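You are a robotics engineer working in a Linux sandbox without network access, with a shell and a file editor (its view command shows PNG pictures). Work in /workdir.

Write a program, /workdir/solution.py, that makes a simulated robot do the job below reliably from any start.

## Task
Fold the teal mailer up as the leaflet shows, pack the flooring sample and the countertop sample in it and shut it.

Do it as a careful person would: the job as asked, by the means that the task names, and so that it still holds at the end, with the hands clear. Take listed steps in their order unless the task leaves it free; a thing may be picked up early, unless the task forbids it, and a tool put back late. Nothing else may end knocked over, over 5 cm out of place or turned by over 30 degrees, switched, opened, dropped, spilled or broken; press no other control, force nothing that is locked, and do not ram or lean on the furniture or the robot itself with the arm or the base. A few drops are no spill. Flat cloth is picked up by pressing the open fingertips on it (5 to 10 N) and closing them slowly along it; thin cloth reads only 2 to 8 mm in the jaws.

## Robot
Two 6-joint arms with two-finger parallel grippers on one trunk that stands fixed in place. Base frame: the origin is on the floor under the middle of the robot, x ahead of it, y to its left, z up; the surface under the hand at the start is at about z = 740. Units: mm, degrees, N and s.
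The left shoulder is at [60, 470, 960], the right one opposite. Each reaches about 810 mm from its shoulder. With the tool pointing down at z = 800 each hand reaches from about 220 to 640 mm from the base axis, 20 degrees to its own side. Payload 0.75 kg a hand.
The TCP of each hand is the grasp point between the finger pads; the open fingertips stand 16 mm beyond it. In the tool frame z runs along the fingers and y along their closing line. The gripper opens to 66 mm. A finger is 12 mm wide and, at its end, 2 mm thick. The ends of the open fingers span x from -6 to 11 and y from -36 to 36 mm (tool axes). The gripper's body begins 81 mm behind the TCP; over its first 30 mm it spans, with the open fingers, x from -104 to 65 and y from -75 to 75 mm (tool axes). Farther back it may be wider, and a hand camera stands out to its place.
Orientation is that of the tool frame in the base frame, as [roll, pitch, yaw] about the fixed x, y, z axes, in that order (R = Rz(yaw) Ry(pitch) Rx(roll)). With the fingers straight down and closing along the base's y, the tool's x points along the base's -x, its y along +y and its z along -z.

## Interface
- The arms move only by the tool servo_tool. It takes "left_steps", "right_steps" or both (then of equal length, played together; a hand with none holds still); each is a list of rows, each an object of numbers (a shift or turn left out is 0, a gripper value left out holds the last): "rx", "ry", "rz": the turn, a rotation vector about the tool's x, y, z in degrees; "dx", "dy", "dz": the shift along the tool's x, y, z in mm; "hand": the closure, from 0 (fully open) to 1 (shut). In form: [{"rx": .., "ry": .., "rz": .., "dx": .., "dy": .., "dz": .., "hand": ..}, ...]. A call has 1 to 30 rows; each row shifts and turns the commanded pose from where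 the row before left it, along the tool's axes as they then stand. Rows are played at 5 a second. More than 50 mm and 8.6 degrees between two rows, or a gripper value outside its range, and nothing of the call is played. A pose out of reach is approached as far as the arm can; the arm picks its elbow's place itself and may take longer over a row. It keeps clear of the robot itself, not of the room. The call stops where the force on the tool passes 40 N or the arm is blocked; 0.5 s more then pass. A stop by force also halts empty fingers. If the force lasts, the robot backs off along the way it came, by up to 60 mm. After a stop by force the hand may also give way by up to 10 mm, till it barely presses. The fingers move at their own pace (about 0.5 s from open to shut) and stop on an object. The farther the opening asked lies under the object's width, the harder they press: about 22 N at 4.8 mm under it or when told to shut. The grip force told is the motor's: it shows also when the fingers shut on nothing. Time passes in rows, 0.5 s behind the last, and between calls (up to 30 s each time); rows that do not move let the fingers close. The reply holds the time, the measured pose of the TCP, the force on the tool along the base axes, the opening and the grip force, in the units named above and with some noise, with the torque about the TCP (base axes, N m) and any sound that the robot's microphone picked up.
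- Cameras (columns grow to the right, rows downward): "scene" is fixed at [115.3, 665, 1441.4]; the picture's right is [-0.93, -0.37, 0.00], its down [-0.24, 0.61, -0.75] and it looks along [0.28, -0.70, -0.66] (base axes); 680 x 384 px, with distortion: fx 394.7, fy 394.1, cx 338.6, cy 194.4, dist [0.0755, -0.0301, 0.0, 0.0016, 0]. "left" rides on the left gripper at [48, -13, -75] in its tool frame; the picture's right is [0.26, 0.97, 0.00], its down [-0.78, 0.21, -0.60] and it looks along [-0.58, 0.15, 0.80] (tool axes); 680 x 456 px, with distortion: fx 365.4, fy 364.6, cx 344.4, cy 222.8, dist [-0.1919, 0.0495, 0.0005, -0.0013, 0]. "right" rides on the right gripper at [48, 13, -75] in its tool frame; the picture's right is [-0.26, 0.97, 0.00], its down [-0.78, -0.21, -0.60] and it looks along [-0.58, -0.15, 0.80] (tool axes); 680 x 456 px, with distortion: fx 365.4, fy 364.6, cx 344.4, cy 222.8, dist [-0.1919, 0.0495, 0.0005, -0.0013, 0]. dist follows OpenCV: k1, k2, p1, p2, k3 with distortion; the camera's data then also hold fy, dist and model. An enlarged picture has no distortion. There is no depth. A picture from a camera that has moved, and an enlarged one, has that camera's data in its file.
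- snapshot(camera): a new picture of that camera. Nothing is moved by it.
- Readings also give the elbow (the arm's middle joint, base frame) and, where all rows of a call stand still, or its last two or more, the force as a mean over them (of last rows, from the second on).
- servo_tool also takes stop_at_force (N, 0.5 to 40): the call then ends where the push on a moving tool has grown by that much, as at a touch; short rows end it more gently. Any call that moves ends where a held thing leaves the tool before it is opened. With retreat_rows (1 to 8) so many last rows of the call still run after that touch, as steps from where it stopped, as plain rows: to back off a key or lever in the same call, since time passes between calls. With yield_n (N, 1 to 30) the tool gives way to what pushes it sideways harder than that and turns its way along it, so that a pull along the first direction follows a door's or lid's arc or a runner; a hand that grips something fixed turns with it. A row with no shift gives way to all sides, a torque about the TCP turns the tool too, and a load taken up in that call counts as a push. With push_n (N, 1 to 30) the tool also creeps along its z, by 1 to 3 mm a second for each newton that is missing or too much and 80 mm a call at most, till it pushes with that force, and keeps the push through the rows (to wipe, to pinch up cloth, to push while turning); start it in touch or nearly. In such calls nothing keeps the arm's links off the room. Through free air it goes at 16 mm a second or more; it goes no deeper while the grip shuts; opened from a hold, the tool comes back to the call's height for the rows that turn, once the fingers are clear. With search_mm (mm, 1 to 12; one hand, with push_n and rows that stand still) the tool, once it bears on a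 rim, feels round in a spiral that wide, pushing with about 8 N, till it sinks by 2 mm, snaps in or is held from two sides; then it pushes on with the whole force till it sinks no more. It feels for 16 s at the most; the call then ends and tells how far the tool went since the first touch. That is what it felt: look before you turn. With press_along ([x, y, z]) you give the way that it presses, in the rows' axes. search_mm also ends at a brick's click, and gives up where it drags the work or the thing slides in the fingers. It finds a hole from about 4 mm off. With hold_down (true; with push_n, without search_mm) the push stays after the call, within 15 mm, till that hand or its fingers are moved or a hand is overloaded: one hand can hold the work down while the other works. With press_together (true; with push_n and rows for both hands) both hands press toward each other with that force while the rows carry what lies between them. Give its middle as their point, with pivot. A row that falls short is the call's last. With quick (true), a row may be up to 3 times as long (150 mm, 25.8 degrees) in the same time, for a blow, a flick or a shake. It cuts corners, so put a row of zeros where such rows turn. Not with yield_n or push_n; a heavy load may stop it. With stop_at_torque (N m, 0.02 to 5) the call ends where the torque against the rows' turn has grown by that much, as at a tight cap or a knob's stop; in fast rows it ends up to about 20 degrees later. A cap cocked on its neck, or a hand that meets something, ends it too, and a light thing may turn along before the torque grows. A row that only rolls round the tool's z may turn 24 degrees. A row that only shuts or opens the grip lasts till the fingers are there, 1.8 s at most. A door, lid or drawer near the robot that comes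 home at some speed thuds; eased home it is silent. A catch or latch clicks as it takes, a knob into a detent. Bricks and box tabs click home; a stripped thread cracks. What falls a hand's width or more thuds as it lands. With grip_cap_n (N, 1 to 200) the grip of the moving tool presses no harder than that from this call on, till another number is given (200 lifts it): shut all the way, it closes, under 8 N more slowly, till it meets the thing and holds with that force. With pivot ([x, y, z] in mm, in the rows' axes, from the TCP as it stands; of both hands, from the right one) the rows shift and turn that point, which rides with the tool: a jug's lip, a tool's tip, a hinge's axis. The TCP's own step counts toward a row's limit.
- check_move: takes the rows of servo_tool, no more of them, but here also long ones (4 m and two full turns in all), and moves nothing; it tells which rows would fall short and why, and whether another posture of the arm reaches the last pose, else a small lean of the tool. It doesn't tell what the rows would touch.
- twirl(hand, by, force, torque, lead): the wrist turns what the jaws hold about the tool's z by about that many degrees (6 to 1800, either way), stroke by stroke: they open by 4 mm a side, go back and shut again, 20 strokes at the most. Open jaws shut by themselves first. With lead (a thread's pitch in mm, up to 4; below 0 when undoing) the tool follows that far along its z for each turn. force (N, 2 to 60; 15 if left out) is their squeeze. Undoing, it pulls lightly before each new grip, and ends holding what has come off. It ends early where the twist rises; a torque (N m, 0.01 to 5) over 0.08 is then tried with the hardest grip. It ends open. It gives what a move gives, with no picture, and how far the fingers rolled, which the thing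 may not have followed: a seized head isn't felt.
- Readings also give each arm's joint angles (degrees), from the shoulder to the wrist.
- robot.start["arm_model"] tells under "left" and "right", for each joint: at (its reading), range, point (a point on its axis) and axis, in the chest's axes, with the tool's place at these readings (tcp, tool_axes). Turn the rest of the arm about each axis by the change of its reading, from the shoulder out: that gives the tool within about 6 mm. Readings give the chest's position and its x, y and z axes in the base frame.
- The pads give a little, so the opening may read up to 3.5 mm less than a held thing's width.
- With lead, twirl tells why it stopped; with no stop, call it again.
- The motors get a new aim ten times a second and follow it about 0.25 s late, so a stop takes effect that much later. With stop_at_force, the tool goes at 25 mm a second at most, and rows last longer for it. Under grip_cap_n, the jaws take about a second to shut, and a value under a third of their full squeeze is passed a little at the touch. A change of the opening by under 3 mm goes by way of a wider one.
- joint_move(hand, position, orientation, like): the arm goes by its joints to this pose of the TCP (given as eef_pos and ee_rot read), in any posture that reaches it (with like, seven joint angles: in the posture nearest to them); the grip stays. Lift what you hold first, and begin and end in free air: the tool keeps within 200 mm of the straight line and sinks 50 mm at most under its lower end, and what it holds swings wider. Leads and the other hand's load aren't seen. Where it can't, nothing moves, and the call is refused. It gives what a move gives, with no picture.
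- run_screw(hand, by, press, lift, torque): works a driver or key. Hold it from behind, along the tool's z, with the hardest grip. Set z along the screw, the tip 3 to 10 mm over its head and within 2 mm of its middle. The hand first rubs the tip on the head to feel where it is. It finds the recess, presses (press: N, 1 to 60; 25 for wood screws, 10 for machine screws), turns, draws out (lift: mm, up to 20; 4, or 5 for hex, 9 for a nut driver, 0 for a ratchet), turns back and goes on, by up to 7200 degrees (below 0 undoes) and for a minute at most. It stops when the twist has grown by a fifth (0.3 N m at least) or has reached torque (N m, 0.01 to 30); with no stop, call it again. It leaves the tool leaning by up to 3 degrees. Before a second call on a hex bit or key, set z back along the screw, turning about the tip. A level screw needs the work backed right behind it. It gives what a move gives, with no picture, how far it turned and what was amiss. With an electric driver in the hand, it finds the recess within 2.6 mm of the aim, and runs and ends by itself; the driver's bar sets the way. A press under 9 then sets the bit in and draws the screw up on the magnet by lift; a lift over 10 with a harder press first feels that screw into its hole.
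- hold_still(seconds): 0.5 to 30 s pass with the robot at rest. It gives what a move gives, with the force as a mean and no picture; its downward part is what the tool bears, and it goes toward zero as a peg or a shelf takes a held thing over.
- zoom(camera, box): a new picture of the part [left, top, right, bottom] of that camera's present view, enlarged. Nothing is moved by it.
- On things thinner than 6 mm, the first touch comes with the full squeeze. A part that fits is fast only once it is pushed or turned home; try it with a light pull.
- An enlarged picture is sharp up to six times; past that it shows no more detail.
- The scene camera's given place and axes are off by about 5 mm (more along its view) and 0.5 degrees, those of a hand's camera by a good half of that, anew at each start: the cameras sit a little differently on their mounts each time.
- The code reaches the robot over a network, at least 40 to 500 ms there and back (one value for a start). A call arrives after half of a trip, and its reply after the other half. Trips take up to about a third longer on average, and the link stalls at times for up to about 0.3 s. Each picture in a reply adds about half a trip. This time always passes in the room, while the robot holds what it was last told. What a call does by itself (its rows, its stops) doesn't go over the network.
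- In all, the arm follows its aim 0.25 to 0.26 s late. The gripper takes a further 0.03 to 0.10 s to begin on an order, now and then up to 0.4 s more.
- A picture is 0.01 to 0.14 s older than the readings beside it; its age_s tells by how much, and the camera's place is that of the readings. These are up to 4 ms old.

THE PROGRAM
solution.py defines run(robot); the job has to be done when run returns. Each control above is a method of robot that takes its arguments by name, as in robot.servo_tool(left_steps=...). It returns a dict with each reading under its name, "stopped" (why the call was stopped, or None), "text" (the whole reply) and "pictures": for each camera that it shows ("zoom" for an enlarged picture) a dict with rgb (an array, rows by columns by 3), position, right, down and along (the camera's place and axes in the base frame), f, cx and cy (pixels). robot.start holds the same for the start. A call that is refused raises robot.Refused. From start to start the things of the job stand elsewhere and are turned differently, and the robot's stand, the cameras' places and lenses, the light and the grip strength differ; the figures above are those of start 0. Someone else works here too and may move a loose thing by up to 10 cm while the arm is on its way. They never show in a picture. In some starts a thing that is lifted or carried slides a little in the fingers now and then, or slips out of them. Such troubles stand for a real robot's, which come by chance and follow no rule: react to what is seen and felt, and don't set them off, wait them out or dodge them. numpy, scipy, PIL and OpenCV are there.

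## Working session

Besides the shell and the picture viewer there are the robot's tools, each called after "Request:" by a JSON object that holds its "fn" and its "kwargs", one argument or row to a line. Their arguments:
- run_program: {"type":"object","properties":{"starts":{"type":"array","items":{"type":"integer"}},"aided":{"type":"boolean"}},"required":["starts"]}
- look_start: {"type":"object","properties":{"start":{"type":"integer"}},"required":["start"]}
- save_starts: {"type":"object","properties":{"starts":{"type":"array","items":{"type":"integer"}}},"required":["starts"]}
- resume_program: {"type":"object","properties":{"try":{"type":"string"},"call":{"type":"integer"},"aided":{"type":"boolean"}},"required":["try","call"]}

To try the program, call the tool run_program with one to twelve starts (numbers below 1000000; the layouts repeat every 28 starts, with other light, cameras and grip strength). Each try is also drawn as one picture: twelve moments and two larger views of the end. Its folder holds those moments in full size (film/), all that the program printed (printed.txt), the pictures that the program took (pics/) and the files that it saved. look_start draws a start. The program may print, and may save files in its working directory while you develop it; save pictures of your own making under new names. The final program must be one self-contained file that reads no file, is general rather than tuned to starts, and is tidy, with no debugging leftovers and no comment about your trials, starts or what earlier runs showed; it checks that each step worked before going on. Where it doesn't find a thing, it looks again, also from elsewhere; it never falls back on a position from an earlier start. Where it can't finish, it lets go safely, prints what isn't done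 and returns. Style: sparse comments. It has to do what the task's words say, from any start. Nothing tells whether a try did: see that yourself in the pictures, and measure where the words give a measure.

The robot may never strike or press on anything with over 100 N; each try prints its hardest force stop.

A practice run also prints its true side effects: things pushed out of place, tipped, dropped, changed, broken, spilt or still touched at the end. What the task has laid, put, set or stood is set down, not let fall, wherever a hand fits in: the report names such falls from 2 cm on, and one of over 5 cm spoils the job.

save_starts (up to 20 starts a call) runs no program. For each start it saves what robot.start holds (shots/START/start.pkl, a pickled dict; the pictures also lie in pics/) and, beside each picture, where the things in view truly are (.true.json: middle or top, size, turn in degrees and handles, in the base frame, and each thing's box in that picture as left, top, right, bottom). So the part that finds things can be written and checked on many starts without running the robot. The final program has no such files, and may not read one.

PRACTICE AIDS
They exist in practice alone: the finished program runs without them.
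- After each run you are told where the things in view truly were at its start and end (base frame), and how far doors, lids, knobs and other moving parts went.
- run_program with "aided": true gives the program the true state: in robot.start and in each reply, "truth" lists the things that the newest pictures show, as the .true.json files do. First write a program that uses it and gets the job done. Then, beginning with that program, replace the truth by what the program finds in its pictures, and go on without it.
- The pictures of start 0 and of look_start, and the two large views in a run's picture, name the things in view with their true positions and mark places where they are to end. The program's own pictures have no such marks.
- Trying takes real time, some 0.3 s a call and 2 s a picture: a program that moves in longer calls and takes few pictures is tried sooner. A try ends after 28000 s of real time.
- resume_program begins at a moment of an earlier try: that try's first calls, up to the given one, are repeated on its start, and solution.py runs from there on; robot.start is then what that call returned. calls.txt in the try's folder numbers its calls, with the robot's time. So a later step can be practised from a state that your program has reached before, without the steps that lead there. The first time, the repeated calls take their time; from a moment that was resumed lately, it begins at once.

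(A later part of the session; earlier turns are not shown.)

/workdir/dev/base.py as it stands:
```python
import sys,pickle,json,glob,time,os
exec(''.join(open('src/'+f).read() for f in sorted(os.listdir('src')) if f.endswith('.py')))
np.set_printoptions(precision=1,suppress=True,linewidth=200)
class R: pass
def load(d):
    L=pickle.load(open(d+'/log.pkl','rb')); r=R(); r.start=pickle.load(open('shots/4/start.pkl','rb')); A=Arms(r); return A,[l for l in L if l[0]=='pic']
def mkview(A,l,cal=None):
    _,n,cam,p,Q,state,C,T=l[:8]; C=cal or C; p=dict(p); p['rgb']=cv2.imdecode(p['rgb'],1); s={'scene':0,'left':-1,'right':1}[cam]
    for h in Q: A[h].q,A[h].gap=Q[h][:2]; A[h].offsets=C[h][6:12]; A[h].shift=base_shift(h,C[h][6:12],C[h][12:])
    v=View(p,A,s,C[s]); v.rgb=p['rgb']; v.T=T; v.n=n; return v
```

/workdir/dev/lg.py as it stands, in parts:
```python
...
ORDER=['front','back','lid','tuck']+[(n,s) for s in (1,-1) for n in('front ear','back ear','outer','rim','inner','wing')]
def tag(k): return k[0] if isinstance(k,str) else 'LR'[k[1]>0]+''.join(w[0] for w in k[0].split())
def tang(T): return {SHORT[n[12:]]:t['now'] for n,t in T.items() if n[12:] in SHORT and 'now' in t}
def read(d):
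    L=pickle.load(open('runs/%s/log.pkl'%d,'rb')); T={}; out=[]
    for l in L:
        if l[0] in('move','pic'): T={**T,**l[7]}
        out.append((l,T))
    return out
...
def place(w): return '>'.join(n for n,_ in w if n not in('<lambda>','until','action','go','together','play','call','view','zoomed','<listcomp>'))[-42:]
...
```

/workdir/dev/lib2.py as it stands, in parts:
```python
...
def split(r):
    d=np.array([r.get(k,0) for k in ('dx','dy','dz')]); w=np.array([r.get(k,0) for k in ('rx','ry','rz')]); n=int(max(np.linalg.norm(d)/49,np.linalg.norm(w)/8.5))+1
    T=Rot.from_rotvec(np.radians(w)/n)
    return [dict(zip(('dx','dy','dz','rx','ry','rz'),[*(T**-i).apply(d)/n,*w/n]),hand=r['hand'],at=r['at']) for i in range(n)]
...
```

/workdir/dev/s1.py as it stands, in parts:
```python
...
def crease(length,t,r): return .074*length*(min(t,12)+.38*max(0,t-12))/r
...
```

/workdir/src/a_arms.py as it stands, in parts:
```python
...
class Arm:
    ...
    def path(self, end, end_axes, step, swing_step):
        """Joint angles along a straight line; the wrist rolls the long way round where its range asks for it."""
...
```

```bash
cd /workdir && python3 dev/lg.py '080_start0' m 385 456 both | cut -c1-200 | awk 'NR<4 || /fold|land|press|calm/' | tail -42
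```

```text
== 080_start0
385 fold_front>pry R(55,-54,2 e0,0,0 F5,-17,26 g64.2) L(-216,126,169 e-4,-0,-1 F2,0,-1 g65.5) M336,13,742/-56/0 f=12 Rbe=102 Lbe=92  
386 fold_front>pry R(55,-54,3 e-0,1,0 F6,-18,25 g63.7) L(-216,126,170 e-4,-0,-0 F2,1,-1 g65.5) M336,13,741/-56/0 f=21  
387 fold_front>pry R(54,-55,76 e-1,-0,-6 F-4,10,-2 g66.0) L(-216,126,170 e-4,-0,-0 F2,1,-0 g65.5) M337,14,742/-56/0 f=6  
388 fold_front>pry>grip R(54,-55,76 e-1,0,-6 F-3,9,-2 g66.0) L(-216,126,170 e-4,-0,-0 F1,1,-1 g65.5) M337,14,742/-56/0   
389 nt>hold_floor>press_on R(54,-55,77 e-1,-0,-6 F-3,6,-3 g66.0) L(-49,21,86 e-1,-1,-4 F-8,1,2 g0.0) M337,14,742/-56/0   
393 nt>hold_floor>press_on R(53,-54,77 e-1,-0,-5 F-2,5,-3 g66.0) L(-50,20,6 e-2,-2,-2 F0,-0,2 g0.0) M337,14,742/-56/0   
394 ld_floor>press_on>land R(53,-54,78 e-1,-0,-5 F-3,6,-2 g66.0) L(-51,20,4 e-3,-2,-2 F-5,0,8 g0.0) M337,14,741/-56/0   
395 ld_floor>press_on>land R(53,-54,78 e-1,-0,-5 F-3,4,-2 g66.0) L(-50,20,4 e-2,-2,1 F-9,1,10 g0.0) M338,13,741/-56/0   
396 ld_floor>press_on>land R(53,-54,78 e-1,-0,-4 F-3,4,-2 g66.0) L(-49,20,4 e0,-0,-0 F15,2,24 g0.0) M338,13,741/-56/0   
397 _front>hold_floor>calm R(53,-54,78 e-1,-0,-4 F-2,5,-2 g66.0) L(-50,20,4 e0,-0,-0 F10,-1,13 g0.0) M338,13,741/-56/0   
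398 fold_front>fold R(56,-130,1 e1,0,-4 F1,-2,8 g65.9) L(-50,20,4 e-0,0,-0 F9,-1,13 g0.0) M337,13,741/-56/0   
399 fold_front>fold>skim R(56,-129,1 e1,0,-0 F5,-8,18 g66.0) L(-50,20,4 e-0,0,-0 F9,2,14 g0.0) M337,13,741/-56/0   
400 fold_front>fold>skim R(56,-129,1 e1,-1,-1 F7,-17,18 g66.0) L(-51,20,4 e-1,0,-0 F9,1,13 g0.0) M337,14,741/-56/0   
401 fold_front>fold>skim R(56,-129,1 e1,-2,-1 F8,-16,17 g66.0) L(-51,20,4 e-1,0,-0 F9,1,13 g0.0) M337,14,741/-56/0   
402 fold_front>fold>skim R(55,-128,1 e0,-3,-1 F7,-18,18 g66.0) L(-51,20,4 e-1,0,-0 F8,0,14 g0.0) M337,14,741/-56/0   
403 fold_front>fold>skim R(55,-127,1 e-0,-3,-2 F5,-16,15 g66.0) L(-51,20,4 e-1,0,-0 F8,1,14 g0.0) M337,14,741/-56/0   
404 fold_front>fold>skim R(54,-126,1 e-1,-3,-2 F5,-17,14 g66.0) L(-51,20,4 e-1,0,-0 F8,0,14 g0.0) M337,14,741/-56/0   
405 fold_front>fold>skim R(54,-124,1 e-1,-3,-2 F4,-13,11 g66.0) L(-51,20,4 e-1,0,-0 F7,-0,14 g0.0) M337,14,741/-56/0   
406 fold_front>fold R(55,-77,44 e0,-47,-4 F1,-7,-4 g66.0) L(-52,24,4 e-3,4,-0 F4,3,17 g0.0) M344,19,741/-52/0 f=54  
407 fold_front>fold R(56,-24,43 e1,6,-5 F3,-12,4 g66.0) L(-53,24,4 e-3,4,-0 F4,3,16 g0.0) M344,19,741/-52/0 f=113  
411 fold_front>fold R(55,-17,31 e0,-4,-1 F-2,9,4 g66.0) L(-51,20,4 e-3,5,-0 F-0,2,15 g0.0) M345,20,741/-50/0 f=140 Rfe=-12 Lfe=-12 stopped in row 15 (left hand): the force on the tool passed its limit
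412 d_front>fold>halt>sync R(55,-17,31 e-0,-1,0 F2,-4,3 g66.0) L(-50,20,4 e-2,5,0 F3,-0,1 g0.0) M345,20,741/-50/0 Rfe=-10 Lfe=-10  
413 d_front>fold>halt>sync R(55,-17,31 e-0,-1,1 F2,-6,3 g66.0) L(-50,20,4 e-0,0,0 F-2,-0,0 g0.0) M345,21,741/-50/0 f=139 Rfe=-9 Lfe=-9  
   413 !! an arm was stopped: stopped in row 15 (left hand): the force on the tool passed its limit  fold_front>fold>halt>sync
442 nt>hold_floor>press_on R(216,-171,171 e3,-2,1 F-0,3,-2 g66.0) L(-47,23,89 e1,1,-1 F-8,-0,2 g0.2) M341,12,742/-56/0   
446 nt>hold_floor>press_on R(216,-170,171 e3,-2,1 F-0,2,-1 g66.0) L(-50,21,5 e-2,-1,-3 F-2,1,4 g0.2) M341,12,742/-56/0   
447 ld_floor>press_on>land R(216,-170,171 e3,-2,1 F-0,3,-1 g66.0) L(-50,21,4 e-2,-1,-1 F-8,0,7 g0.2) M341,12,741/-56/0   
448 ld_floor>press_on>land R(216,-170,171 e3,-2,1 F0,2,-0 g66.0) L(-50,21,4 e-2,-1,1 F-8,1,9 g0.2) M341,11,741/-56/0   
449 ld_floor>press_on>land R(216,-170,171 e3,-2,1 F0,2,-0 g66.0) L(-49,21,4 e1,-0,-0 F13,0,19 g0.2) M341,11,741/-56/0   
450 _front>hold_floor>calm R(216,-170,171 e3,-2,1 F0,1,-1 g66.0) L(-49,21,4 e0,-0,-0 F5,-0,14 g0.2) M341,11,741/-56/0   
451 fold_front>fold R(52,-101,44 e-3,28,39 F8,-3,34 g66.1) L(-49,21,4 e0,-0,-0 F6,-0,13 g0.2) M341,11,741/-56/0 f=103  
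452 fold_front>fold>skim R(52,-98,42 e-3,31,41 F8,-3,35 g66.1) L(-49,21,4 e0,-0,-0 F6,1,13 g0.2) M341,11,741/-56/0 f=106  
453 fold_front>fold>skim R(50,-86,34 e-5,44,61 F-3,5,-2 g66.0) L(-50,20,4 e-0,-1,0 F1,-1,8 g0.2) M339,9,741/-57/0 f=119 stopped in row 1 (right hand): the force on the tool passed its limit at 40 N (t
454 nt>fold>skim>halt>sync R(51,-87,34 e0,-1,0 F0,-1,-0 g66.0) L(-48,20,4 e1,-1,0 F2,0,0 g0.2) M339,9,741/-57/0 f=79  
455 nt>fold>skim>halt>sync R(50,-87,34 e0,-1,0 F0,1,-1 g66.0) L(-49,21,4 e-0,0,-0 F-4,1,0 g0.2) M339,9,741/-57/0   
   455 !! an arm was stopped: stopped in row 1 (right hand): the force on the tool passed its limit  fold_front>fold>skim>halt>sync
```

```bash
cd /workdir && python3 - <<'E'
import sys; sys.path.insert(0,'dev')
from lg import *
for d,n in (('080_start0',411),('080_start10',301),('079_start4',251),('080_start25',479),('080_start25',615)):
    for l,T in read(d):
        if l[0]=='move' and l[1]==n: print(d,l[11][:520].replace('\n',' | '),'\n')
E
for s in 10 2 4 25 1 17 22; do python3 dev/lg.py 080_start$s m 230 400 both | grep 'fold_front>fold ' | tail -4 | head -3| cut -c1-170; done
```

```text
080_start0 t: 701.0 | left_eef_pos: [326.9, 77.6, 760.1] | left_ee_rot: [-155.9, 0.7, -146.7] | left_contact_force: [1.5, 1.3, 14.7] | left_wrist_torque: [-0.17, -0.06, 0.01] | left_finger_gap: 0.0 | left_finger_force: 0.1 | left_joint angles: [55.9, 32.4, 0.0, 110.3, -1.2, 13.2, 90.2] | left_elbow: [178.9, 296.5, 1181.8] | right_eef_pos: [387.5, -22.4, 791.6] | right_ee_rot: [167.2, -8.5, 126.2] | right_contact_force: [5.9, 7.7, 3.9] | right_wrist_torque: [-0.33, 0.35, 0.03] | right_finger_gap: 66.0 | right_finger_force: 0.2 | right_joint angles: [52.2,  

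080_start10 t: 451.5 | left_eef_pos: [334.0, 81.4, 762.4] | left_ee_rot: [-154.6, -0.9, -143.3] | left_contact_force: [0.0, 0.7, 1.3] | left_wrist_torque: [-0.14, -0.13, -0.06] | left_finger_gap: 0.0 | left_finger_force: 0.0 | left_joint angles: [54.7, 32.0, 0.0, 111.0, 1.3, 11.5, 90.3] | left_elbow: [180.8, 298.1, 1181.0] | right_eef_pos: [396.0, -18.3, 790.5] | right_ee_rot: [166.1, -7.7, 130.3] | right_contact_force: [5.6, 7.9, 4.1] | right_wrist_torque: [-0.26, 0.36, 0.02] | right_finger_gap: 65.8 | right_finger_force: 0.1 | right_joint angles: [51.7,  

079_start4 t: 451.1 | left_eef_pos: [336.5, 84.6, 760.5] | left_ee_rot: [-156.3, -1.6, -142.3] | left_contact_force: [0.6, -1.7, 0.4] | left_wrist_torque: [-0.06, -0.1, -0.01] | left_finger_gap: 0.1 | left_finger_force: 0.1 | left_joint angles: [54.0, 32.5, 0.0, 110.0, 3.6, 13.8, 88.7] | left_elbow: [184.3, 298.3, 1179.3] | right_eef_pos: [390.5, -18.6, 796.7] | right_ee_rot: [167.0, -5.9, 123.2] | right_contact_force: [6.0, 7.6, 4.7] | right_wrist_torque: [-0.35, 0.28, 0.06] | right_finger_gap: 65.9 | right_finger_force: 0.1 | right_joint angles: [53.4,  

080_start25 t: 819.1 | left_eef_pos: [298.0, 116.3, 795.7] | left_ee_rot: [179.4, 37.7, -161.9] | left_contact_force: [-0.3, 1.3, 0.3] | left_wrist_torque: [-0.18, 0.22, -0.08] | left_finger_gap: 2.0 | left_finger_force: 22.1 | left_joint angles: [72.7, 33.1, 0.0, 105.5, -48.7, 54.5, 124.9] | left_elbow: [125.2, 267.1, 1179.2] | right_eef_pos: [371.3, -202.8, 774.9] | right_ee_rot: [136.4, -0.7, -167.9] | right_contact_force: [2.3, 1.2, 0.0] | right_wrist_torque: [-0.1, -0.09, -0.05] | right_finger_gap: 65.9 | right_finger_force: 0.1 | right_joint angles:  

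080_start25 t: 1137.8 | left_eef_pos: [239.5, 366.5, 771.2] | left_ee_rot: [-170.5, -20.0, 130.2] | left_contact_force: [0.0, 0.8, 1.9] | left_mean force: [-7.6, 2.2, 33.4] | left_wrist_torque: [-0.08, -0.1, -0.04] | left_finger_gap: 58.1 | left_finger_force: 0.0 | left_joint angles: [28.3, 18.3, 0.0, 135.8, 2.3, 48.0, -21.8] | left_elbow: [192.3, 397.8, 1224.9] | right_eef_pos: [317.6, -259.8, 924.1] | right_ee_rot: [-179.4, 2.1, -91.6] | right_contact_force: [2.8, 1.3, 0.2] | right_mean force: [4.32, 2.81, -2.6] | right_wrist_torque: [-0.1, 0.16, -0.04 

375 fold_front>fold R(56,-72,53 e1,-42,5 F-0,-1,-0 g65.9) L(-47,23,3 e-1,1,-0 F2,0,15 g0.0) M344,21,741/-52/0 f=83  
376 fold_front>fold R(59,-24,47 e4,6,-1 F4,-12,2 g65.9) L(-47,23,3 e-1,1,-0 F2,-0,16 g0.0) M344,21,741/-52/0 f=120  
380 fold_front>fold R(56,-6,19 e1,1,-1 F3,-15,16 g65.9) L(-50,21,3 e-1,2,-0 F2,-1,16 g0.0) M344,21,741/-52/0 f=160 Rfe=-75 Lfe=-75  
279 fold_front>fold R(60,-82,42 e5,-52,-6 F5,-15,4 g65.8) L(-52,27,3 e-2,6,-0 F6,2,19 g0.1) M349,18,741/-51/0 f=51  
280 fold_front>fold R(57,-25,46 e2,5,-2 F2,-12,5 g65.8) L(-52,27,3 e-2,6,-0 F5,3,17 g0.1) M349,19,741/-51/0 f=112  
284 fold_front>fold R(56,-14,29 e1,-1,-3 F1,-16,15 g65.8) L(-53,21,3 e-2,6,-0 F4,3,18 g0.1) M350,20,741/-50/0 f=147 Rfe=-27 Lfe=-27  
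268 fold_front>fold R(57,-85,41 e2,-54,-7 F4,-13,1 g66.1) L(-52,24,3 e-1,4,0 F1,4,20 g0.0) M344,14,741/-52/0 f=51  
269 fold_front>fold R(56,-26,45 e1,4,-3 F2,-13,5 g66.1) L(-53,24,3 e-1,4,0 F3,3,18 g0.0) M344,14,741/-52/0 f=115  
273 fold_front>fold R(55,-14,27 e-0,-1,-4 F2,-18,15 g66.1) L(-53,20,3 e-1,5,0 F3,2,18 g0.0) M345,15,741/-51/0 f=148 Rfe=-28 Lfe=-28  
304 fold_front>fold R(59,-79,46 e4,-49,-2 F2,-8,-4 g65.9) L(-51,24,3 e-1,4,0 F4,3,20 g0.2) M342,9,741/-52/0 f=57  
305 fold_front>fold R(58,-26,46 e3,4,-2 F2,-12,5 g65.9) L(-51,24,3 e-1,3,0 F5,4,18 g0.2) M342,9,741/-52/0 f=113  
309 fold_front>fold R(56,-16,29 e1,-4,-3 F2,-19,16 g65.9) L(-51,20,3 e-1,4,-0 F4,4,17 g0.2) M342,10,741/-51/0 f=147 Rfe=-25 Lfe=-25  
325 fold_front>fold R(59,-83,41 e4,-53,-7 F5,-15,2 g65.9) L(-54,29,3 e-2,6,-0 F2,2,19 g0.0) M346,11,741/-52/0 f=48  
326 fold_front>fold R(57,-25,44 e2,5,-4 F1,-12,4 g65.9) L(-54,29,3 e-2,6,-0 F3,2,17 g0.0) M346,11,741/-52/0 f=110  
330 fold_front>fold R(57,-14,27 e2,-2,-5 F2,-18,14 g65.9) L(-55,23,3 e-2,7,-0 F3,1,19 g0.0) M347,12,741/-51/0 f=147 Rfe=-27 Lfe=-27  
320 fold_front>fold R(57,-78,48 e2,-48,0 F3,-7,-5 g66.2) L(-53,25,3 e-2,4,-0 F4,2,19 g0.0) M346,17,741/-53/0 f=58  
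321 fold_front>fold R(56,-26,47 e1,4,-1 F2,-11,3 g66.2) L(-53,25,3 e-2,4,-0 F4,3,17 g0.0) M346,17,741/-53/0 f=113  
325 fold_front>fold R(55,-15,29 e0,-2,-3 F2,-18,14 g66.2) L(-52,20,3 e-2,4,-0 F2,3,15 g0.0) M347,18,741/-52/0 f=146 Rfe=-24 Lfe=-24  
356 fold_front>fold R(55,-82,44 e0,-52,-4 F4,-15,4 g66.1) L(-53,26,4 e-3,5,-0 F4,2,18 g0.0) M349,19,741/-51/0 f=51  
357 fold_front>fold R(56,-25,46 e1,5,-2 F2,-13,4 g66.1) L(-53,26,4 e-4,5,-0 F5,3,16 g0.0) M349,19,741/-51/0 f=111  
361 fold_front>fold R(54,-14,29 e-1,-2,-3 F4,-18,14 g66.1) L(-52,21,4 e-4,6,-0 F4,3,15 g0.0) M350,19,741/-50/0 f=146 Rfe=-24 Lfe=-24  
```

```bash
cd /workdir && python3 - <<'E'
import sys; sys.path.insert(0,'dev')
from lg import *
for d,n in (('080_start0',411),('080_start10',301),('079_start4',251),('080_start25',479),('080_start25',615)):
    for l,T in read(d):
        if l[0]=='move' and l[1]==n: print(d,l[9],'\n')
E
python3 dev/lg.py 080_start10 m 290 301 both | grep 'fold_front>fold ' | cut -c1-170;python3 dev/lg.py 080_start10 m 302 376 both | grep -v 'skim \|land' | cut -c1-170; ls runs/080_start0 runs/080_start0/film; cat dev/pv.py
```

```text
080_start0 stopped in row 15 (left hand): the force on the tool passed its limit at 40 N (the readings are from after the stop); the commanded pose is now the measured one 

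080_start10 stopped in row 17 (left hand): the force on the tool passed its limit at 40 N (the readings are from after the stop); the commanded pose is now the measured one 

079_start4 stopped in row 15 (left hand): the force on the tool passed its limit at 40 N (the readings are from after the stop); the commanded pose is now the measured one 

080_start25 stopped in row 5 (right hand): the force on the tool passed its limit at 40 N (the readings are from after the stop); the commanded pose is now the measured one 

080_start25 stopped in row 1 (left hand): the force on the tool passed its limit at 60 N (the readings are from after the stop); the commanded pose is now the measured one 

296 fold_front>fold R(58,-82,42 e3,-52,-6 F6,-13,2 g65.9) L(-53,26,3 e-0,4,-0 F0,4,23 g0.0) M346,19,741/-52/0 f=52  
297 fold_front>fold R(57,-24,46 e2,6,-2 F1,-12,4 g65.9) L(-53,26,3 e-0,4,-0 F3,3,21 g0.0) M346,19,741/-51/0 f=114  
301 fold_front>fold R(56,-13,28 e1,-1,-3 F-3,9,4 g65.8) L(-51,21,6 e2,4,3 F-1,0,1 g0.0) M348,20,741/-50/0 f=146 Rfe=-26 Lfe=-26 stopped in row 17 (left hand): the force o
== 080_start10
302 d_front>fold>halt>sync R(56,-14,29 e-0,-0,1 F-1,2,3 g65.9) L(-51,21,6 e2,4,3 F-1,0,0 g0.0) M348,20,741/-50/0 f=145 Rfe=-23 Rbe=102 Lfe=-23 Lbe=93  
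303 d_front>fold>halt>sync R(56,-13,29 e-0,-0,1 F-0,2,4 g65.9) L(-51,21,6 e-0,0,-0 F1,1,-1 g0.0) M348,21,741/-50/0 Rfe=-22 Lfe=-22  
   303 !! an arm was stopped: stopped in row 17 (left hand): the force on the tool passed its limit  fold_front>fold>halt>sync
304 front>withdraw>release R(55,-13,30 e-1,0,2 F1,2,3 g65.9) L(-72,23,49 e-0,1,-3 F8,-1,-5 g24.9) M348,22,741/-50/0 f=144 Rfe=-19 Lfe=-19  
305 ld_front>withdraw>lift R(55,-13,30 e-1,1,2 F-2,1,3 g65.9) L(-70,22,129 e1,0,-1 F-0,1,-5 g24.9) M349,22,741/-50/0 Rfe=-18 Lfe=-18  
306 front>withdraw>release R(65,-25,76 e1,-1,-0 F-2,11,-3 g65.9) L(-70,22,130 e2,-0,-0 F1,0,-4 g24.9) M366,30,742/-45/0 f=85 Rfe=-9 Lfe=-9  
307 ld_front>withdraw>lift R(66,-23,131 e2,1,1 F-0,-2,-4 g65.9) L(-70,22,131 e2,0,1 F1,0,-5 g24.9) M366,30,742/-45/0 f=84  
308 ld_front>withdraw>rest R(199,-195,169 e0,-0,-1 F-1,8,-2 g65.9) L(-208,132,169 e-2,1,-1 F7,1,-2 g65.8) M366,30,742/-45/0   
315 ing>slide>hold_upright R(173,-238,169 e1,-2,-1 F1,4,-1 g65.9) L(-85,85,95 e0,0,-0 F-7,1,2 g30.0) M366,30,742/-45/0   
319 ing>slide>hold_upright R(173,-239,170 e1,-2,-0 F-0,5,-2 g65.9) L(-85,84,27 e-0,-1,-1 F2,-0,3 g30.0) M366,30,742/-45/0   
320 de>hold_upright>settle R(173,-239,170 e1,-2,-0 F-0,4,-2 g65.9) L(-87,87,27 e-2,2,-1 F7,-1,-5 g30.0) M366,30,742/-45/0   
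321 de>hold_upright>settle R(173,-239,170 e1,-2,-0 F1,5,-1 g65.9) L(-86,84,28 e-1,-1,-0 F6,-0,-4 g30.0) M366,30,742/-45/0   
322 lide>hold_upright>grip R(173,-239,170 e1,-2,-0 F1,3,-1 g65.9) L(-85,84,28 e0,-1,0 F7,-0,1 g2.1) M368,27,742/-46/0 Lbe=92  
323 ront>bring>slide>carry R(173,-239,170 e1,-2,-0 F-0,4,-0 g65.9) L(-77,67,30 e3,0,1 F-9,2,1 g2.1) M338,12,743/-57/1 Lbe=91  
324 ing>slide>carry>settle R(173,-239,170 e1,-2,-0 F0,4,-1 g65.9) L(-81,66,28 e-1,-1,-1 F4,-1,6 g2.1) M334,14,742/-56/0 Lbe=92  
325 ing>slide>carry>settle R(173,-239,170 e1,-2,-0 F0,4,-1 g65.9) L(-82,67,29 e-2,0,-0 F-9,-1,1 g2.1) M334,15,742/-57/0   
326 ing>slide>carry>settle R(173,-239,170 e1,-2,-0 F1,4,-2 g65.9) L(-78,68,30 e2,1,1 F5,-0,-4 g2.1) M338,13,742/-56/0   
327 nt>bring>slide>release R(222,-167,170 e1,-2,-0 F0,4,-1 g65.9) L(-82,71,117 e0,-2,-1 F-0,0,-5 g29.9) M338,13,742/-56/0   
328 front>bring>slide>rest R(222,-167,170 e2,-2,0 F-0,3,-1 g65.9) L(-212,125,169 e-2,-1,-1 F9,2,-1 g66.1) M338,13,742/-56/0   
332 nt>hold_floor>press_on R(218,-169,171 e2,-3,1 F-0,3,-1 g65.9) L(-47,21,90 e1,-1,0 F-8,0,1 g0.0) M338,13,742/-56/0   
336 nt>hold_floor>press_on R(219,-169,171 e2,-3,1 F1,2,-0 g65.9) L(-49,21,8 e-1,-1,0 F-1,0,2 g0.0) M338,13,742/-56/0   
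340 _front>hold_floor>calm R(219,-169,171 e2,-3,1 F-0,2,-2 g65.9) L(-50,21,3 e0,0,-0 F2,-0,15 g0.0) M338,13,741/-56/0   
341 fold_front>fold R(53,-102,43 e-2,27,38 F8,1,32 g66.0) L(-50,21,3 e0,0,-0 F5,-1,14 g0.0) M338,13,741/-56/0 f=106  
344 nt>fold>skim>halt>sync R(53,-124,1 e0,-0,0 F1,1,2 g65.8) L(-50,21,4 e0,0,-0 F-2,0,3 g0.0) M338,13,741/-56/0   
345 nt>fold>skim>halt>sync R(53,-124,1 e0,-0,0 F-0,1,1 g65.8) L(-50,21,4 e0,0,-0 F1,-1,2 g0.0) M338,13,741/-56/0   
   345 !! an arm was stopped: stopped in row 1 (right hand): the force on the tool passed its limit  fold_front>fold>skim>halt>sync
346 front>withdraw>release R(53,-124,1 e0,-0,0 F-1,1,-0 g65.9) L(-70,21,47 e-0,0,-2 F9,1,-6 g25.0) M339,21,742/-54/0 f=91  
347 ld_front>withdraw>lift R(53,-124,1 e0,0,0 F-0,1,-1 g65.9) L(-69,22,129 e1,1,-1 F0,0,-5 g25.0) M339,21,742/-54/0   
348 front>withdraw>release R(64,-134,48 e1,1,-1 F-3,7,-4 g65.9) L(-69,22,131 e1,1,1 F0,-1,-6 g25.0) M339,21,742/-54/0 f=84  
349 ld_front>withdraw>lift R(64,-133,130 e2,2,0 F0,-1,-5 g65.9) L(-68,22,131 e1,1,1 F0,-1,-6 g25.0) M339,21,742/-54/0   
350 ld_front>withdraw>rest R(217,-165,170 e0,1,-0 F-2,6,-1 g65.9) L(-216,124,169 e-1,1,-1 F7,3,-2 g64.0) M339,21,742/-54/0   
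357 nt>hold_floor>press_on R(215,-182,170 e1,-1,0 F-1,4,-2 g65.9) L(-47,23,90 e1,1,-0 F-8,0,1 g0.0) M339,21,742/-54/0   
361 nt>hold_floor>press_on R(216,-182,170 e1,-1,0 F-1,5,-2 g65.9) L(-48,21,8 e-0,-1,0 F-0,-0,3 g0.0) M339,21,742/-54/0   
366 _front>hold_floor>calm R(216,-182,171 e1,-1,1 F0,3,-2 g65.9) L(-47,22,3 e-1,0,-0 F3,-2,14 g0.0) M341,20,741/-54/0   
367 fold_front>fold R(52,-131,4 e-3,-1,-1 F-2,2,3 g65.8) L(-47,22,3 e-1,0,-0 F2,-2,15 g0.0) M341,20,741/-54/0 f=92  
375 fold_front>fold R(56,-72,53 e1,-42,5 F-0,-1,-0 g65.9) L(-47,23,3 e-1,1,-0 F2,0,15 g0.0) M344,21,741/-52/0 f=83  
376 fold_front>fold R(59,-24,47 e4,6,-1 F4,-12,2 g65.9) L(-47,23,3 e-1,1,-0 F2,-0,16 g0.0) M344,21,741/-52/0 f=120  
runs/080_start0:
calls.txt
film
film.png
log.pkl
pics
printed.txt
solution.py

runs/080_start0/film:
00_0s.png
01_31s.png
02_72s.png
03_135s.png
04_187s.png
05_261s.png
06_365s.png
07_513s.png
08_705s.png
09_831s.png
10_976s.png
11_1108s.png
"""pv.py RUN n1,n2,.. [map] [width]: pictures with the outline of the next fit"""
exec(open('dev/base.py').read())
from PIL import Image
def pics(spec,mode='',W=660,cols=3):
    out=[]
    for run,ns in spec:
        A,P=load('runs/'+run); L=pickle.load(open('runs/%s/log.pkl'%run,'rb'))
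        for n in ns:
            l=[p for p in P if p[1]>=n][0]; v=mkview(A,l); F=[f for f in L if f[0] in('fit','sample') and f[1]>=l[1]]; F=[f for f in F if f[1]==F[0][1]]; f=max(F,key=lambda f:f[4])
            shape,st=(MAILER,f[2]) if f[0]=='fit' else ([s for s in SAMPLES.values() if s.name==f[2]][0],f[3])
            im=v.rgb.copy() if mode in('','raw') else np.repeat(np.clip(v.maps[mode]*255,0,255).astype(np.uint8)[...,None],3,2)
            if mode!='raw':
                im[v.clear<.5]//=2; i,p,o=shape.silhouette(st,v.eye); m=v.match(shape,st,4)
                for k,q in zip(i,v.project(p)[0]): cv2.circle(im,tuple(np.round(q).astype(int)),1,(255,255,0) if k in m.index else (255,0,0),-1)
            im=cv2.resize(im,(W,int(im.shape[0]*W/im.shape[1])),interpolation=cv2.INTER_AREA)[:int(W*.68)]; im=np.pad(im,((0,int(W*.68)-len(im)),(0,0),(0,0))); cv2.putText(im,'%s %d'%(run[4:],l[1]),(4,16),0,.55,(255,0,0),2); out.append(im)
    out+=[out[0]*0]*(-len(out)%cols); Image.fromarray(np.vstack([np.hstack(out[i:i+cols]) for i in range(0,len(out),cols)])).save('dev/t.png')
if __name__=='__main__':
    a=[x for x in sys.argv[1:] if x not in('raw','teal','warm')]; pics([(r,list(map(int,n.split(',')))) for r,n in zip(a[::2],a[1::2])],([x for x in sys.argv if x in('raw','teal','warm')]+[''])[0])
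```

```bash
cd /workdir && python3 dev/lg.py 080_start17 m 483 530 | cut -c1-150; python3 dev/lg.py 080_start17 f 475 530 | cut -c1-150
```

```text
== 080_start17
483 t1008 M313,23,741/-75/0  -> [11 right side wall]
484 ht_side>ease_back_wall L(-90,19,41 e-0,-1,-0 F3,1,2 g2.0) M313,23,741/-75/0 f=89 b=89 l=-35 t=-2 Rfe=101 Rbe=102 Ri=10 Lfe=101 Lbe=90 Li=11  
485 de>ease_back_wall>calm L(-90,18,41 e-0,-1,-0 F5,1,4 g2.0) M312,23,742/-75/0   
486 de>fold_side>lift_side R(217,-11,27 e2,-3,-2 F1,-5,3 g66.3) M312,23,741/-75/0   
487 de>fold_side>lift_side R(116,-9,124 e48,-1,-10 F1,-0,-5 g66.3) M311,24,742/-75/0 Ro=51 Rr=9 Ri=22  
488 de>fold_side>lift_side R(70,-9,131 e2,-1,-2 F5,-7,3 g66.3) M311,24,741/-76/0 Ro=77 Rr=8 Ri=21  
489 ld_side>lift_side>wait M311,24,741/-75/0 Ro=79 Rr=7 Ri=20  
490 de>fold_side>lift_side R(213,-13,107 e3,-5,-4 F-2,2,-5 g66.3) M310,24,741/-76/0 Ro=42 Rr=1 Ri=13 Lbe=91  
491 fold_side>look_at_side R(117,-56,147 e2,-1,-3 F7,-5,-1 g66.3) M310,24,741/-76/0   
495 de>fold_side>roll_side R(231,-12,39 e2,-4,-3 F2,-6,4 g66.3) M310,24,741/-76/0   
496 de>fold_side>roll_side R(75,-9,71 e3,-1,-2 F7,-6,4 g65.3) M304,29,741/-80/0 Rfe=102 Ro=91 Rr=29 Ri=28 Lbe=96  
497 _side>roll_side>settle R(72,-8,73 e-1,-0,-0 F6,-6,5 g66.1) M304,29,741/-80/0   
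498 _side>roll_side>settle R(71,-8,76 e-1,0,2 F2,2,-4 g66.1) M304,29,741/-80/0 Ri=26  
499 de>fold_side>roll_side R(74,-8,57 e-7,0,14 F9,-12,20 g30.0) M304,29,741/-80/0 b=91 Rfe=101 Rbe=116 Ro=88 Rr=59 Ri=60  
500 ld_side>roll_side>wait M304,29,741/-80/0 Rfe=91 Rbe=93 Rr=68 Ri=82  
501 de>fold_side>roll_side R(76,-11,41 e-3,-3,31 F-4,3,0 g29.5) M304,29,742/-80/0 Ro=87 Ri=80 stopped in row 1 (right hand): the held thing left the t
502 ld_side>roll_side>sync M305,28,742/-79/0 Lbe=95  
503 de>fold_side>roll_side R(75,-8,11 e-4,0,1 F-1,-1,5 g29.5) M305,28,742/-79/0 Ro=89 Rr=75 Ri=88  
504 _side>roll_side>settle R(81,-8,9 e2,-0,-1 F-8,7,-4 g29.5) M305,28,742/-79/0 Rbe=91 Ri=92  
505 _side>roll_side>settle R(81,-8,10 e2,-0,-0 F5,-7,2 g29.5) M305,27,742/-79/0   
506 de>fold_side>roll_side R(89,-6,13 e-2,2,1 F-8,7,-0 g8.7) M307,23,743/-77/1 Rfe=90 Rbe=90 Ro=90 Rr=69 Ri=111 Lbe=91  
507 de>fold_side>roll_side R(89,-6,14 e-2,2,2 F-8,6,-1 g8.7) M307,23,743/-77/1   
508 de>fold_side>roll_side R(87,-3,7 e-2,3,1 F5,-6,3 g11.1) M309,24,742/-76/0 b=90 Ri=109  
509 de>fold_side>roll_side R(78,-8,10 e-1,-0,-0 F7,-6,2 g30.2) M309,24,742/-76/0 Ro=89 Rr=62 Ri=98  
510 de>fold_side>roll_side R(89,-8,12 e-2,-0,0 F-10,8,0 g8.5) M310,24,743/-76/1 Ro=90 Rr=68 Ri=112  
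511 de>fold_side>roll_side R(89,-8,12 e-2,0,0 F-9,7,-1 g8.5) M310,24,743/-76/1   
512 de>fold_side>roll_side R(87,-6,7 e-2,2,1 F7,-6,4 g11.4) M311,25,741/-75/0 Ri=109  
513 de>fold_side>roll_side R(78,-8,10 e-1,0,-0 F6,-6,2 g30.5) M311,25,741/-75/0 Ro=89 Rr=62 Ri=98  
514 de>fold_side>roll_side R(89,-8,12 e-2,-0,-0 F-8,7,-1 g8.6) M312,24,742/-75/0 Ro=90 Rr=68 Ri=112 Lbe=90  
515 de>fold_side>roll_side R(89,-8,12 e-2,-0,-0 F-9,7,1 g8.6) M312,24,742/-75/0   
516 de>fold_side>roll_side R(88,-7,6 e-2,2,-1 F6,-5,4 g11.3) M313,25,741/-75/0 Rr=69 Ri=110  
517 de>fold_side>roll_side R(78,-8,9 e-1,0,-1 F2,-1,3 g29.7) M312,25,741/-75/0 Ro=89 Rr=61 Ri=100  
518 de>fold_side>roll_side R(86,-9,71 e-1,-1,-1 F-1,2,3 g0.1) M315,24,741/-73/0 b=89 Ro=49 Rr=45 Ri=73 Lbe=89  
519 _side>roll_side>settle R(88,-9,69 e2,-1,-3 F2,-3,3 g0.1) M315,24,741/-73/0 Ro=48 Ri=75  
520 _side>roll_side>settle R(86,-6,73 e-1,2,1 F-0,-0,-4 g0.1) M315,24,741/-73/0 Rfe=91 Ri=73  
521 de>fold_side>roll_side R(85,-7,69 e-2,2,2 F-2,3,22 g0.1) M315,24,741/-73/0 Rbe=91 Ri=76  
522 de>fold_side>roll_side R(85,-8,100 e-2,-0,1 F0,-0,-5 g0.1) M315,24,741/-73/0 Rr=42 Ri=67  
523 fold_side>look_at_side R(117,-55,150 e2,-0,0 F-7,7,-2 g65.7) M315,24,741/-73/0 l=-34  
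527 de>fold_side>roll_side R(229,-8,42 e1,0,-1 F1,-6,2 g65.7) M315,24,741/-73/0   
528 de>fold_side>roll_side R(73,-6,72 e0,2,-2 F5,-7,2 g65.7) M315,24,742/-73/0 Ro=85  
529 _side>roll_side>settle R(72,-8,73 e0,0,-1 F-2,7,-5 g65.7) M314,25,742/-74/0   
530 _side>roll_side>settle R(72,-9,73 e-0,-1,-0 F-1,7,-5 g65.7) M313,25,742/-74/0 Lbe=90  
== 080_start17
475 t983 M313,23,741/-75/0  -> [10 leaning the lid back]
   483 lean_lid_back>look -0.8,-1.6,-0.6 hits 269 0.80 l -45/-35
483 t1008 M313,23,741/-75/0  -> [11 right side wall]
   494 old_side>look_at_side>look -1.5,0.8,0.1 hits 240 0.83 Rr 7/1 Ri 6/13
   526 old_side>look_at_side>look -1.6,0.5,-0.4 hits 226 0.86 Rfe 99/92 Rbe 102/91 Rr 54/42 Ri 56/67
```

```bash
cd /workdir && python3 dev/lg.py 080_start10 m 578 622 | cut -c1-150; python3 dev/lg.py 080_start10 f 570 630 | cut -c1-150; python3 dev/lg.py 080_start2 m 442 472 | cut -c1-150
```

```text
== 080_start10
578 t919 M315,23,742/-75/0  -> [11 right side wall]
579 ht_side>ease_back_wall L(-90,16,41 e-1,-1,-0 F3,-0,-0 g1.8) M315,24,742/-75/0 f=90 b=88 l=-33 t=-2 Rfe=100 Rbe=102 Ri=16 Lfe=100 Lbe=89 Li=10  
580 >ease_back_wall>settle L(-90,17,41 e-0,0,-0 F-6,-3,8 g1.8) M316,24,742/-75/0   
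581 de>ease_back_wall>calm L(-90,17,41 e-1,0,-0 F3,-0,2 g1.8) M316,24,741/-75/0   
582 de>fold_side>lift_side R(213,-8,27 e-1,0,-1 F2,-6,4 g66.0) M316,24,741/-75/0   
583 de>fold_side>lift_side R(112,-7,125 e44,1,-8 F2,0,-4 g66.0) M315,25,742/-75/0 Ro=48 Rr=10 Ri=33 Lbe=90  
584 de>fold_side>lift_side R(66,-7,133 e-2,1,0 F5,-7,2 g66.0) M315,25,741/-75/0 Ro=73  
585 ld_side>lift_side>wait M315,25,741/-75/0 Ro=75 Rr=9 Ri=30  
586 de>fold_side>lift_side R(210,-10,110 e1,-2,-2 F-2,5,-4 g66.0) M314,25,741/-75/0 Ro=39 Rr=1 Ri=18  
587 fold_side>look_at_side R(113,-55,149 e-2,0,-1 F7,-7,-1 g66.0) M314,25,741/-75/0   
591 de>fold_side>roll_side R(229,-9,43 e1,-1,0 F1,-5,3 g66.0) M314,25,741/-75/0   
592 de>fold_side>roll_side R(73,-6,72 e1,2,-1 F7,-7,4 g65.9) M308,27,742/-79/0 Ro=91 Rr=19 Ri=38 Lbe=94  
593 _side>roll_side>settle R(72,-8,75 e-0,0,2 F-1,8,-4 g65.9) M307,28,742/-80/0 Rr=18 Ri=36  
594 _side>roll_side>settle R(71,-9,75 e-1,-1,1 F4,-7,5 g66.0) M306,28,741/-80/0   
595 de>fold_side>roll_side R(76,-8,42 e-4,0,-1 F5,-5,4 g29.3) M306,28,741/-80/0 Rfe=92 Rbe=92 Ro=88 Ri=125  
596 ld_side>roll_side>wait M306,28,741/-80/0   
597 de>fold_side>roll_side R(73,-5,14 e-6,3,4 F-2,2,5 g30.3) M307,28,741/-80/0 Rfe=90 Rbe=90 Ro=90 Rr=22 Ri=136  
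598 _side>roll_side>settle R(78,-8,11 e-1,0,1 F-7,4,3 g30.7) M306,25,741/-80/0 Rr=25  
599 _side>roll_side>settle R(79,-8,10 e0,-0,-0 F-6,3,4 g30.6) M306,25,741/-80/0 Rr=27 Ri=134 Lbe=93  
600 de>fold_side>roll_side R(90,-8,10 e-1,0,-2 F-10,9,-1 g9.3) M307,20,745/-78/2 Rr=59 Ri=121 Lbe=91 Lo=2  
601 de>fold_side>roll_side R(91,-8,10 e-0,0,-2 F-10,9,0 g9.2) M307,19,745/-78/2   
602 de>fold_side>roll_side R(91,-6,3 e0,1,-3 F-0,-3,3 g11.8) M309,20,742/-77/0 Rr=57 Lbe=90 Lo=1  
603 de>fold_side>roll_side R(80,-8,6 e1,-0,-4 F6,-6,3 g29.8) M309,20,742/-77/0 Ro=89 Rr=45 Ri=115  
604 de>fold_side>roll_side R(88,-7,9 e-3,1,-3 F-1,1,-0 g15.5) M312,22,743/-76/1 Ro=90 Rr=54 Ri=121 stopped in row 15 (right hand): the held thing left
605 ld_side>roll_side>sync M311,22,743/-76/1 Rr=53  
606 de>fold_side>roll_side R(90,-8,10 e-1,0,-2 F-9,8,0 g8.9) M312,21,743/-76/1 Rr=59 Ri=120  
607 de>fold_side>roll_side R(90,-7,5 e-1,1,-2 F5,-6,3 g10.8) M312,21,742/-75/0 Rr=57  
608 de>fold_side>roll_side R(80,-8,7 e1,-0,-3 F7,-7,2 g30.6) M312,21,742/-75/0 Ro=89 Rr=45 Ri=114  
609 de>fold_side>roll_side R(90,-8,9 e-1,0,-3 F-9,8,-0 g8.4) M313,22,743/-75/1 Ro=90 Rr=59 Ri=121  
610 de>fold_side>roll_side R(90,-8,9 e-1,-0,-3 F-9,8,-1 g8.4) M313,21,743/-75/1   
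611 de>fold_side>roll_side R(90,-7,3 e-0,1,-3 F0,-2,4 g11.2) M314,21,742/-75/0 Rr=57 Lbe=89  
612 de>fold_side>roll_side R(81,-8,6 e2,0,-4 F10,-8,2 g27.4) M313,23,742/-75/0 Ro=89 Rr=45 Ri=117 Lbe=90  
613 de>fold_side>roll_side R(87,-9,68 e-1,-0,-4 F-2,3,3 g0.2) M317,21,742/-73/0 Ro=50 Rr=35 Ri=85 Lbe=87  
614 _side>roll_side>settle R(88,-8,70 e-0,0,-2 F2,-1,-5 g0.2) M317,21,741/-73/0 Ri=83  
615 _side>roll_side>settle R(88,-7,74 e-0,1,2 F-8,7,-3 g0.2) M317,21,741/-73/0 Rr=34 Ri=80  
616 de>fold_side>roll_side R(89,-8,68 e1,-0,1 F0,-2,22 g0.2) M317,21,741/-73/0 Rbe=91 Ro=49 Rr=35 Ri=86  
617 de>fold_side>roll_side R(88,-6,100 e1,2,1 F0,-0,-4 g0.2) M317,21,741/-73/0 Rr=34 Ri=80  
618 fold_side>look_at_side R(116,-53,148 e1,2,-2 F-6,7,-2 g65.5) M317,21,741/-73/0   
622 de>fold_side>roll_side R(228,-8,39 e-0,0,-3 F2,-6,3 g65.5) M317,21,742/-73/0 b=88  
== 080_start10
570 t896 M314,23,742/-76/0  -> [10 leaning the lid back]
   578 lean_lid_back>look -1.6,-1.1,-0.6 hits 277 0.99 Ri 10/16
578 t919 M315,23,742/-75/0  -> [11 right side wall]
   590 old_side>look_at_side>look -1.6,-0.4,-0.6 hits 260 0.97
   621 old_side>look_at_side>look -1.0,-0.8,0.4 hits 269 0.99 Rfe 101/90 Rbe 100/92 Rr 55/34 Ri 58/80 Lbe 92/87
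== 080_start2
442 t735 M313,23,742/-75/0  -> [11 right side wall]
443 ht_side>ease_back_wall L(-90,15,40 e-1,-1,-0 F4,-1,4 g1.7) M313,24,742/-75/0 f=90 b=88 l=-35 t=-2 Rfe=100 Rbe=102 Ri=10 Lfe=100 Lbe=89 Li=10  
444 >ease_back_wall>settle L(-90,15,40 e-1,-1,-0 F-6,-2,12 g1.7) M313,24,741/-75/0   
445 >ease_back_wall>settle L(-90,15,40 e-1,-1,-0 F-5,-2,12 g1.7) M313,24,742/-75/0   
446 >ease_back_wall>settle L(-89,15,40 e-0,-1,-1 F-9,-4,13 g1.7) M313,24,741/-75/0   
447 de>ease_back_wall>calm L(-89,15,40 e-0,-1,-1 F-2,-1,7 g1.7) M313,24,741/-75/0   
448 de>fold_side>lift_side R(216,-10,25 e1,-2,-3 F4,-9,8 g65.5) M313,24,741/-75/0   
449 de>fold_side>lift_side R(113,-8,122 e45,0,-11 F1,-1,-5 g65.7) M312,24,742/-75/0 Ro=55 Rr=9 Ri=22  
450 de>fold_side>lift_side R(68,-8,130 e0,-0,-3 F5,-7,2 g65.7) M312,24,741/-75/0 Ro=81 Rr=8 Ri=20  
451 ld_side>lift_side>wait M312,24,741/-75/0 Ro=83 Ri=19  
452 de>fold_side>lift_side R(212,-8,108 e2,-0,-3 F-1,6,-5 g65.7) M312,24,741/-75/0 Ro=44 Rr=1 Ri=13  
453 fold_side>look_at_side R(116,-56,147 e1,-1,-3 F6,-6,-1 g65.7) M312,24,741/-75/0   
457 de>fold_side>roll_side R(231,-10,40 e3,-2,-3 F0,-5,3 g65.7) M312,24,741/-75/0   
458 de>fold_side>roll_side R(72,-8,70 e0,0,-3 F5,-5,4 g65.3) M307,28,741/-79/0 Rfe=102 Ro=91 Rr=34 Ri=27 Lbe=95  
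459 _side>roll_side>settle R(73,-8,73 e1,-0,-1 F-3,6,-3 g65.4) M306,28,741/-79/0 Rr=31 Ri=26  
460 _side>roll_side>settle R(72,-8,74 e-0,-0,0 F3,-1,-3 g65.3) M306,28,742/-79/0   
461 de>fold_side>roll_side R(78,-10,41 e-3,-2,-2 F4,-5,4 g29.9) M306,28,741/-80/0 b=90 Rfe=92 Rbe=92 Ro=89 Rr=98 Ri=45  
462 ld_side>roll_side>wait M306,28,741/-80/0   
463 de>fold_side>roll_side R(76,-8,10 e-3,-0,-0 F1,-1,6 g30.0) M306,28,741/-80/0 Rfe=90 Rbe=90 Ri=63  
464 _side>roll_side>settle R(76,-9,9 e-3,-1,-1 F-11,9,-5 g30.2) M305,27,742/-80/0   
465 _side>roll_side>settle R(79,-9,11 e-0,-1,1 F-11,9,-4 g30.3) M306,25,743/-79/1 Lbe=93  
466 de>fold_side>roll_side R(91,-7,12 e-0,1,0 F-11,8,0 g8.7) M308,23,742/-78/0 Ro=90 Rr=70 Ri=110 Lbe=91  
467 de>fold_side>roll_side R(91,-7,12 e-0,1,0 F-11,8,2 g8.7) M308,23,742/-78/0   
468 de>fold_side>roll_side R(92,-3,4 e1,4,-2 F5,-4,2 g11.2) M309,22,742/-77/0 Rr=81 Ri=98  click, click
469 de>fold_side>roll_side R(86,-8,70 e-2,-1,-2 F-0,2,3 g0.0) M310,23,742/-77/0   
470 _side>roll_side>settle R(87,-8,69 e-1,-2,-3 F-9,7,-3 g0.0) M310,23,741/-77/0 Lbe=90  
471 _side>roll_side>settle R(90,-7,72 e2,0,-0 F1,0,-5 g0.0) M310,23,742/-77/0   
472 de>fold_side>roll_side R(89,-6,68 e1,1,1 F-5,6,25 g0.0) M310,23,741/-77/0 Rr=95 Ri=86  
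```

```bash
cd /workdir && cat > dev/h1.py <<'E'
"""h1.py RUNS crease... : history of crease angles"""
import sys; sys.path.insert(0,'dev')
from lg import *
keys=[k for k in ORDER if tag(k) in sys.argv[2].split(',')]; lo,hi=int(sys.argv[3]),int(sys.argv[4]); th=float((sys.argv[5:] or [.6])[0])
for d in sorted(glob.glob('runs/'+sys.argv[1])):
    last={}; o=[]; step=-1
    for l,T in read(d[5:]):
        if l[0]=='step': step=l[2]; lo<=step<=hi and o.append('|%d|'%step)
        if l[0]=='move' and lo<=step<=hi:
            A=tang(T); c=[k for k in keys if k in A and abs(A[k]-last.get(k,-99))>=th]
            if c: o.append(place(l[8]).split('>')[-1][:7]+':'+','.join((tag(k) if len(keys)>1 else '')+'%.1f'%A[k] for k in c)); last.update({k:A[k] for k in c})
    print(d[9:],*o)
E
python3 dev/h1.py '080*' f 5 12
```

```text
start0
start1 |5| hold_up:89.2 |6| |7| |8| |9| |10| lean_li:88.6 |11| roll_si:90.8 |12|
start10 |5| hold_up:96.3 grip:90.5 sweep_f:89.4 sweep_f:90.2 |6| grip:89.5 |7| |8| |9| settle:88.8 press:89.9 |10| |11| roll_si:90.6 roll_si:91.2
start17 |5| hold_up:88.5 grip:89.2 |6| |7| |8| |9| |10| |11| roll_si:88.6
start2 |5| hold_up:89.5 |6| |7| |8| |9| haul_ba:90.2 |10| |11| |12|
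start22 |5| hold_up:88.4 grip:89.1 |6| |7| |8| |9| press:89.9 |10| |11| ease_ba:89.0 |12|
start25 |5| hold_up:89.1 grip:90.0 |6| calm:89.3 sweep_f:89.9 |7| |8| |9| press:88.9 carry:90.4 settle:89.8 |10| |11| |12| roll_si:89.1
start4 |5| hold_up:89.8 |6| |7| |8| |9| press:90.6 settle:89.7 |10| |11| |12|
```

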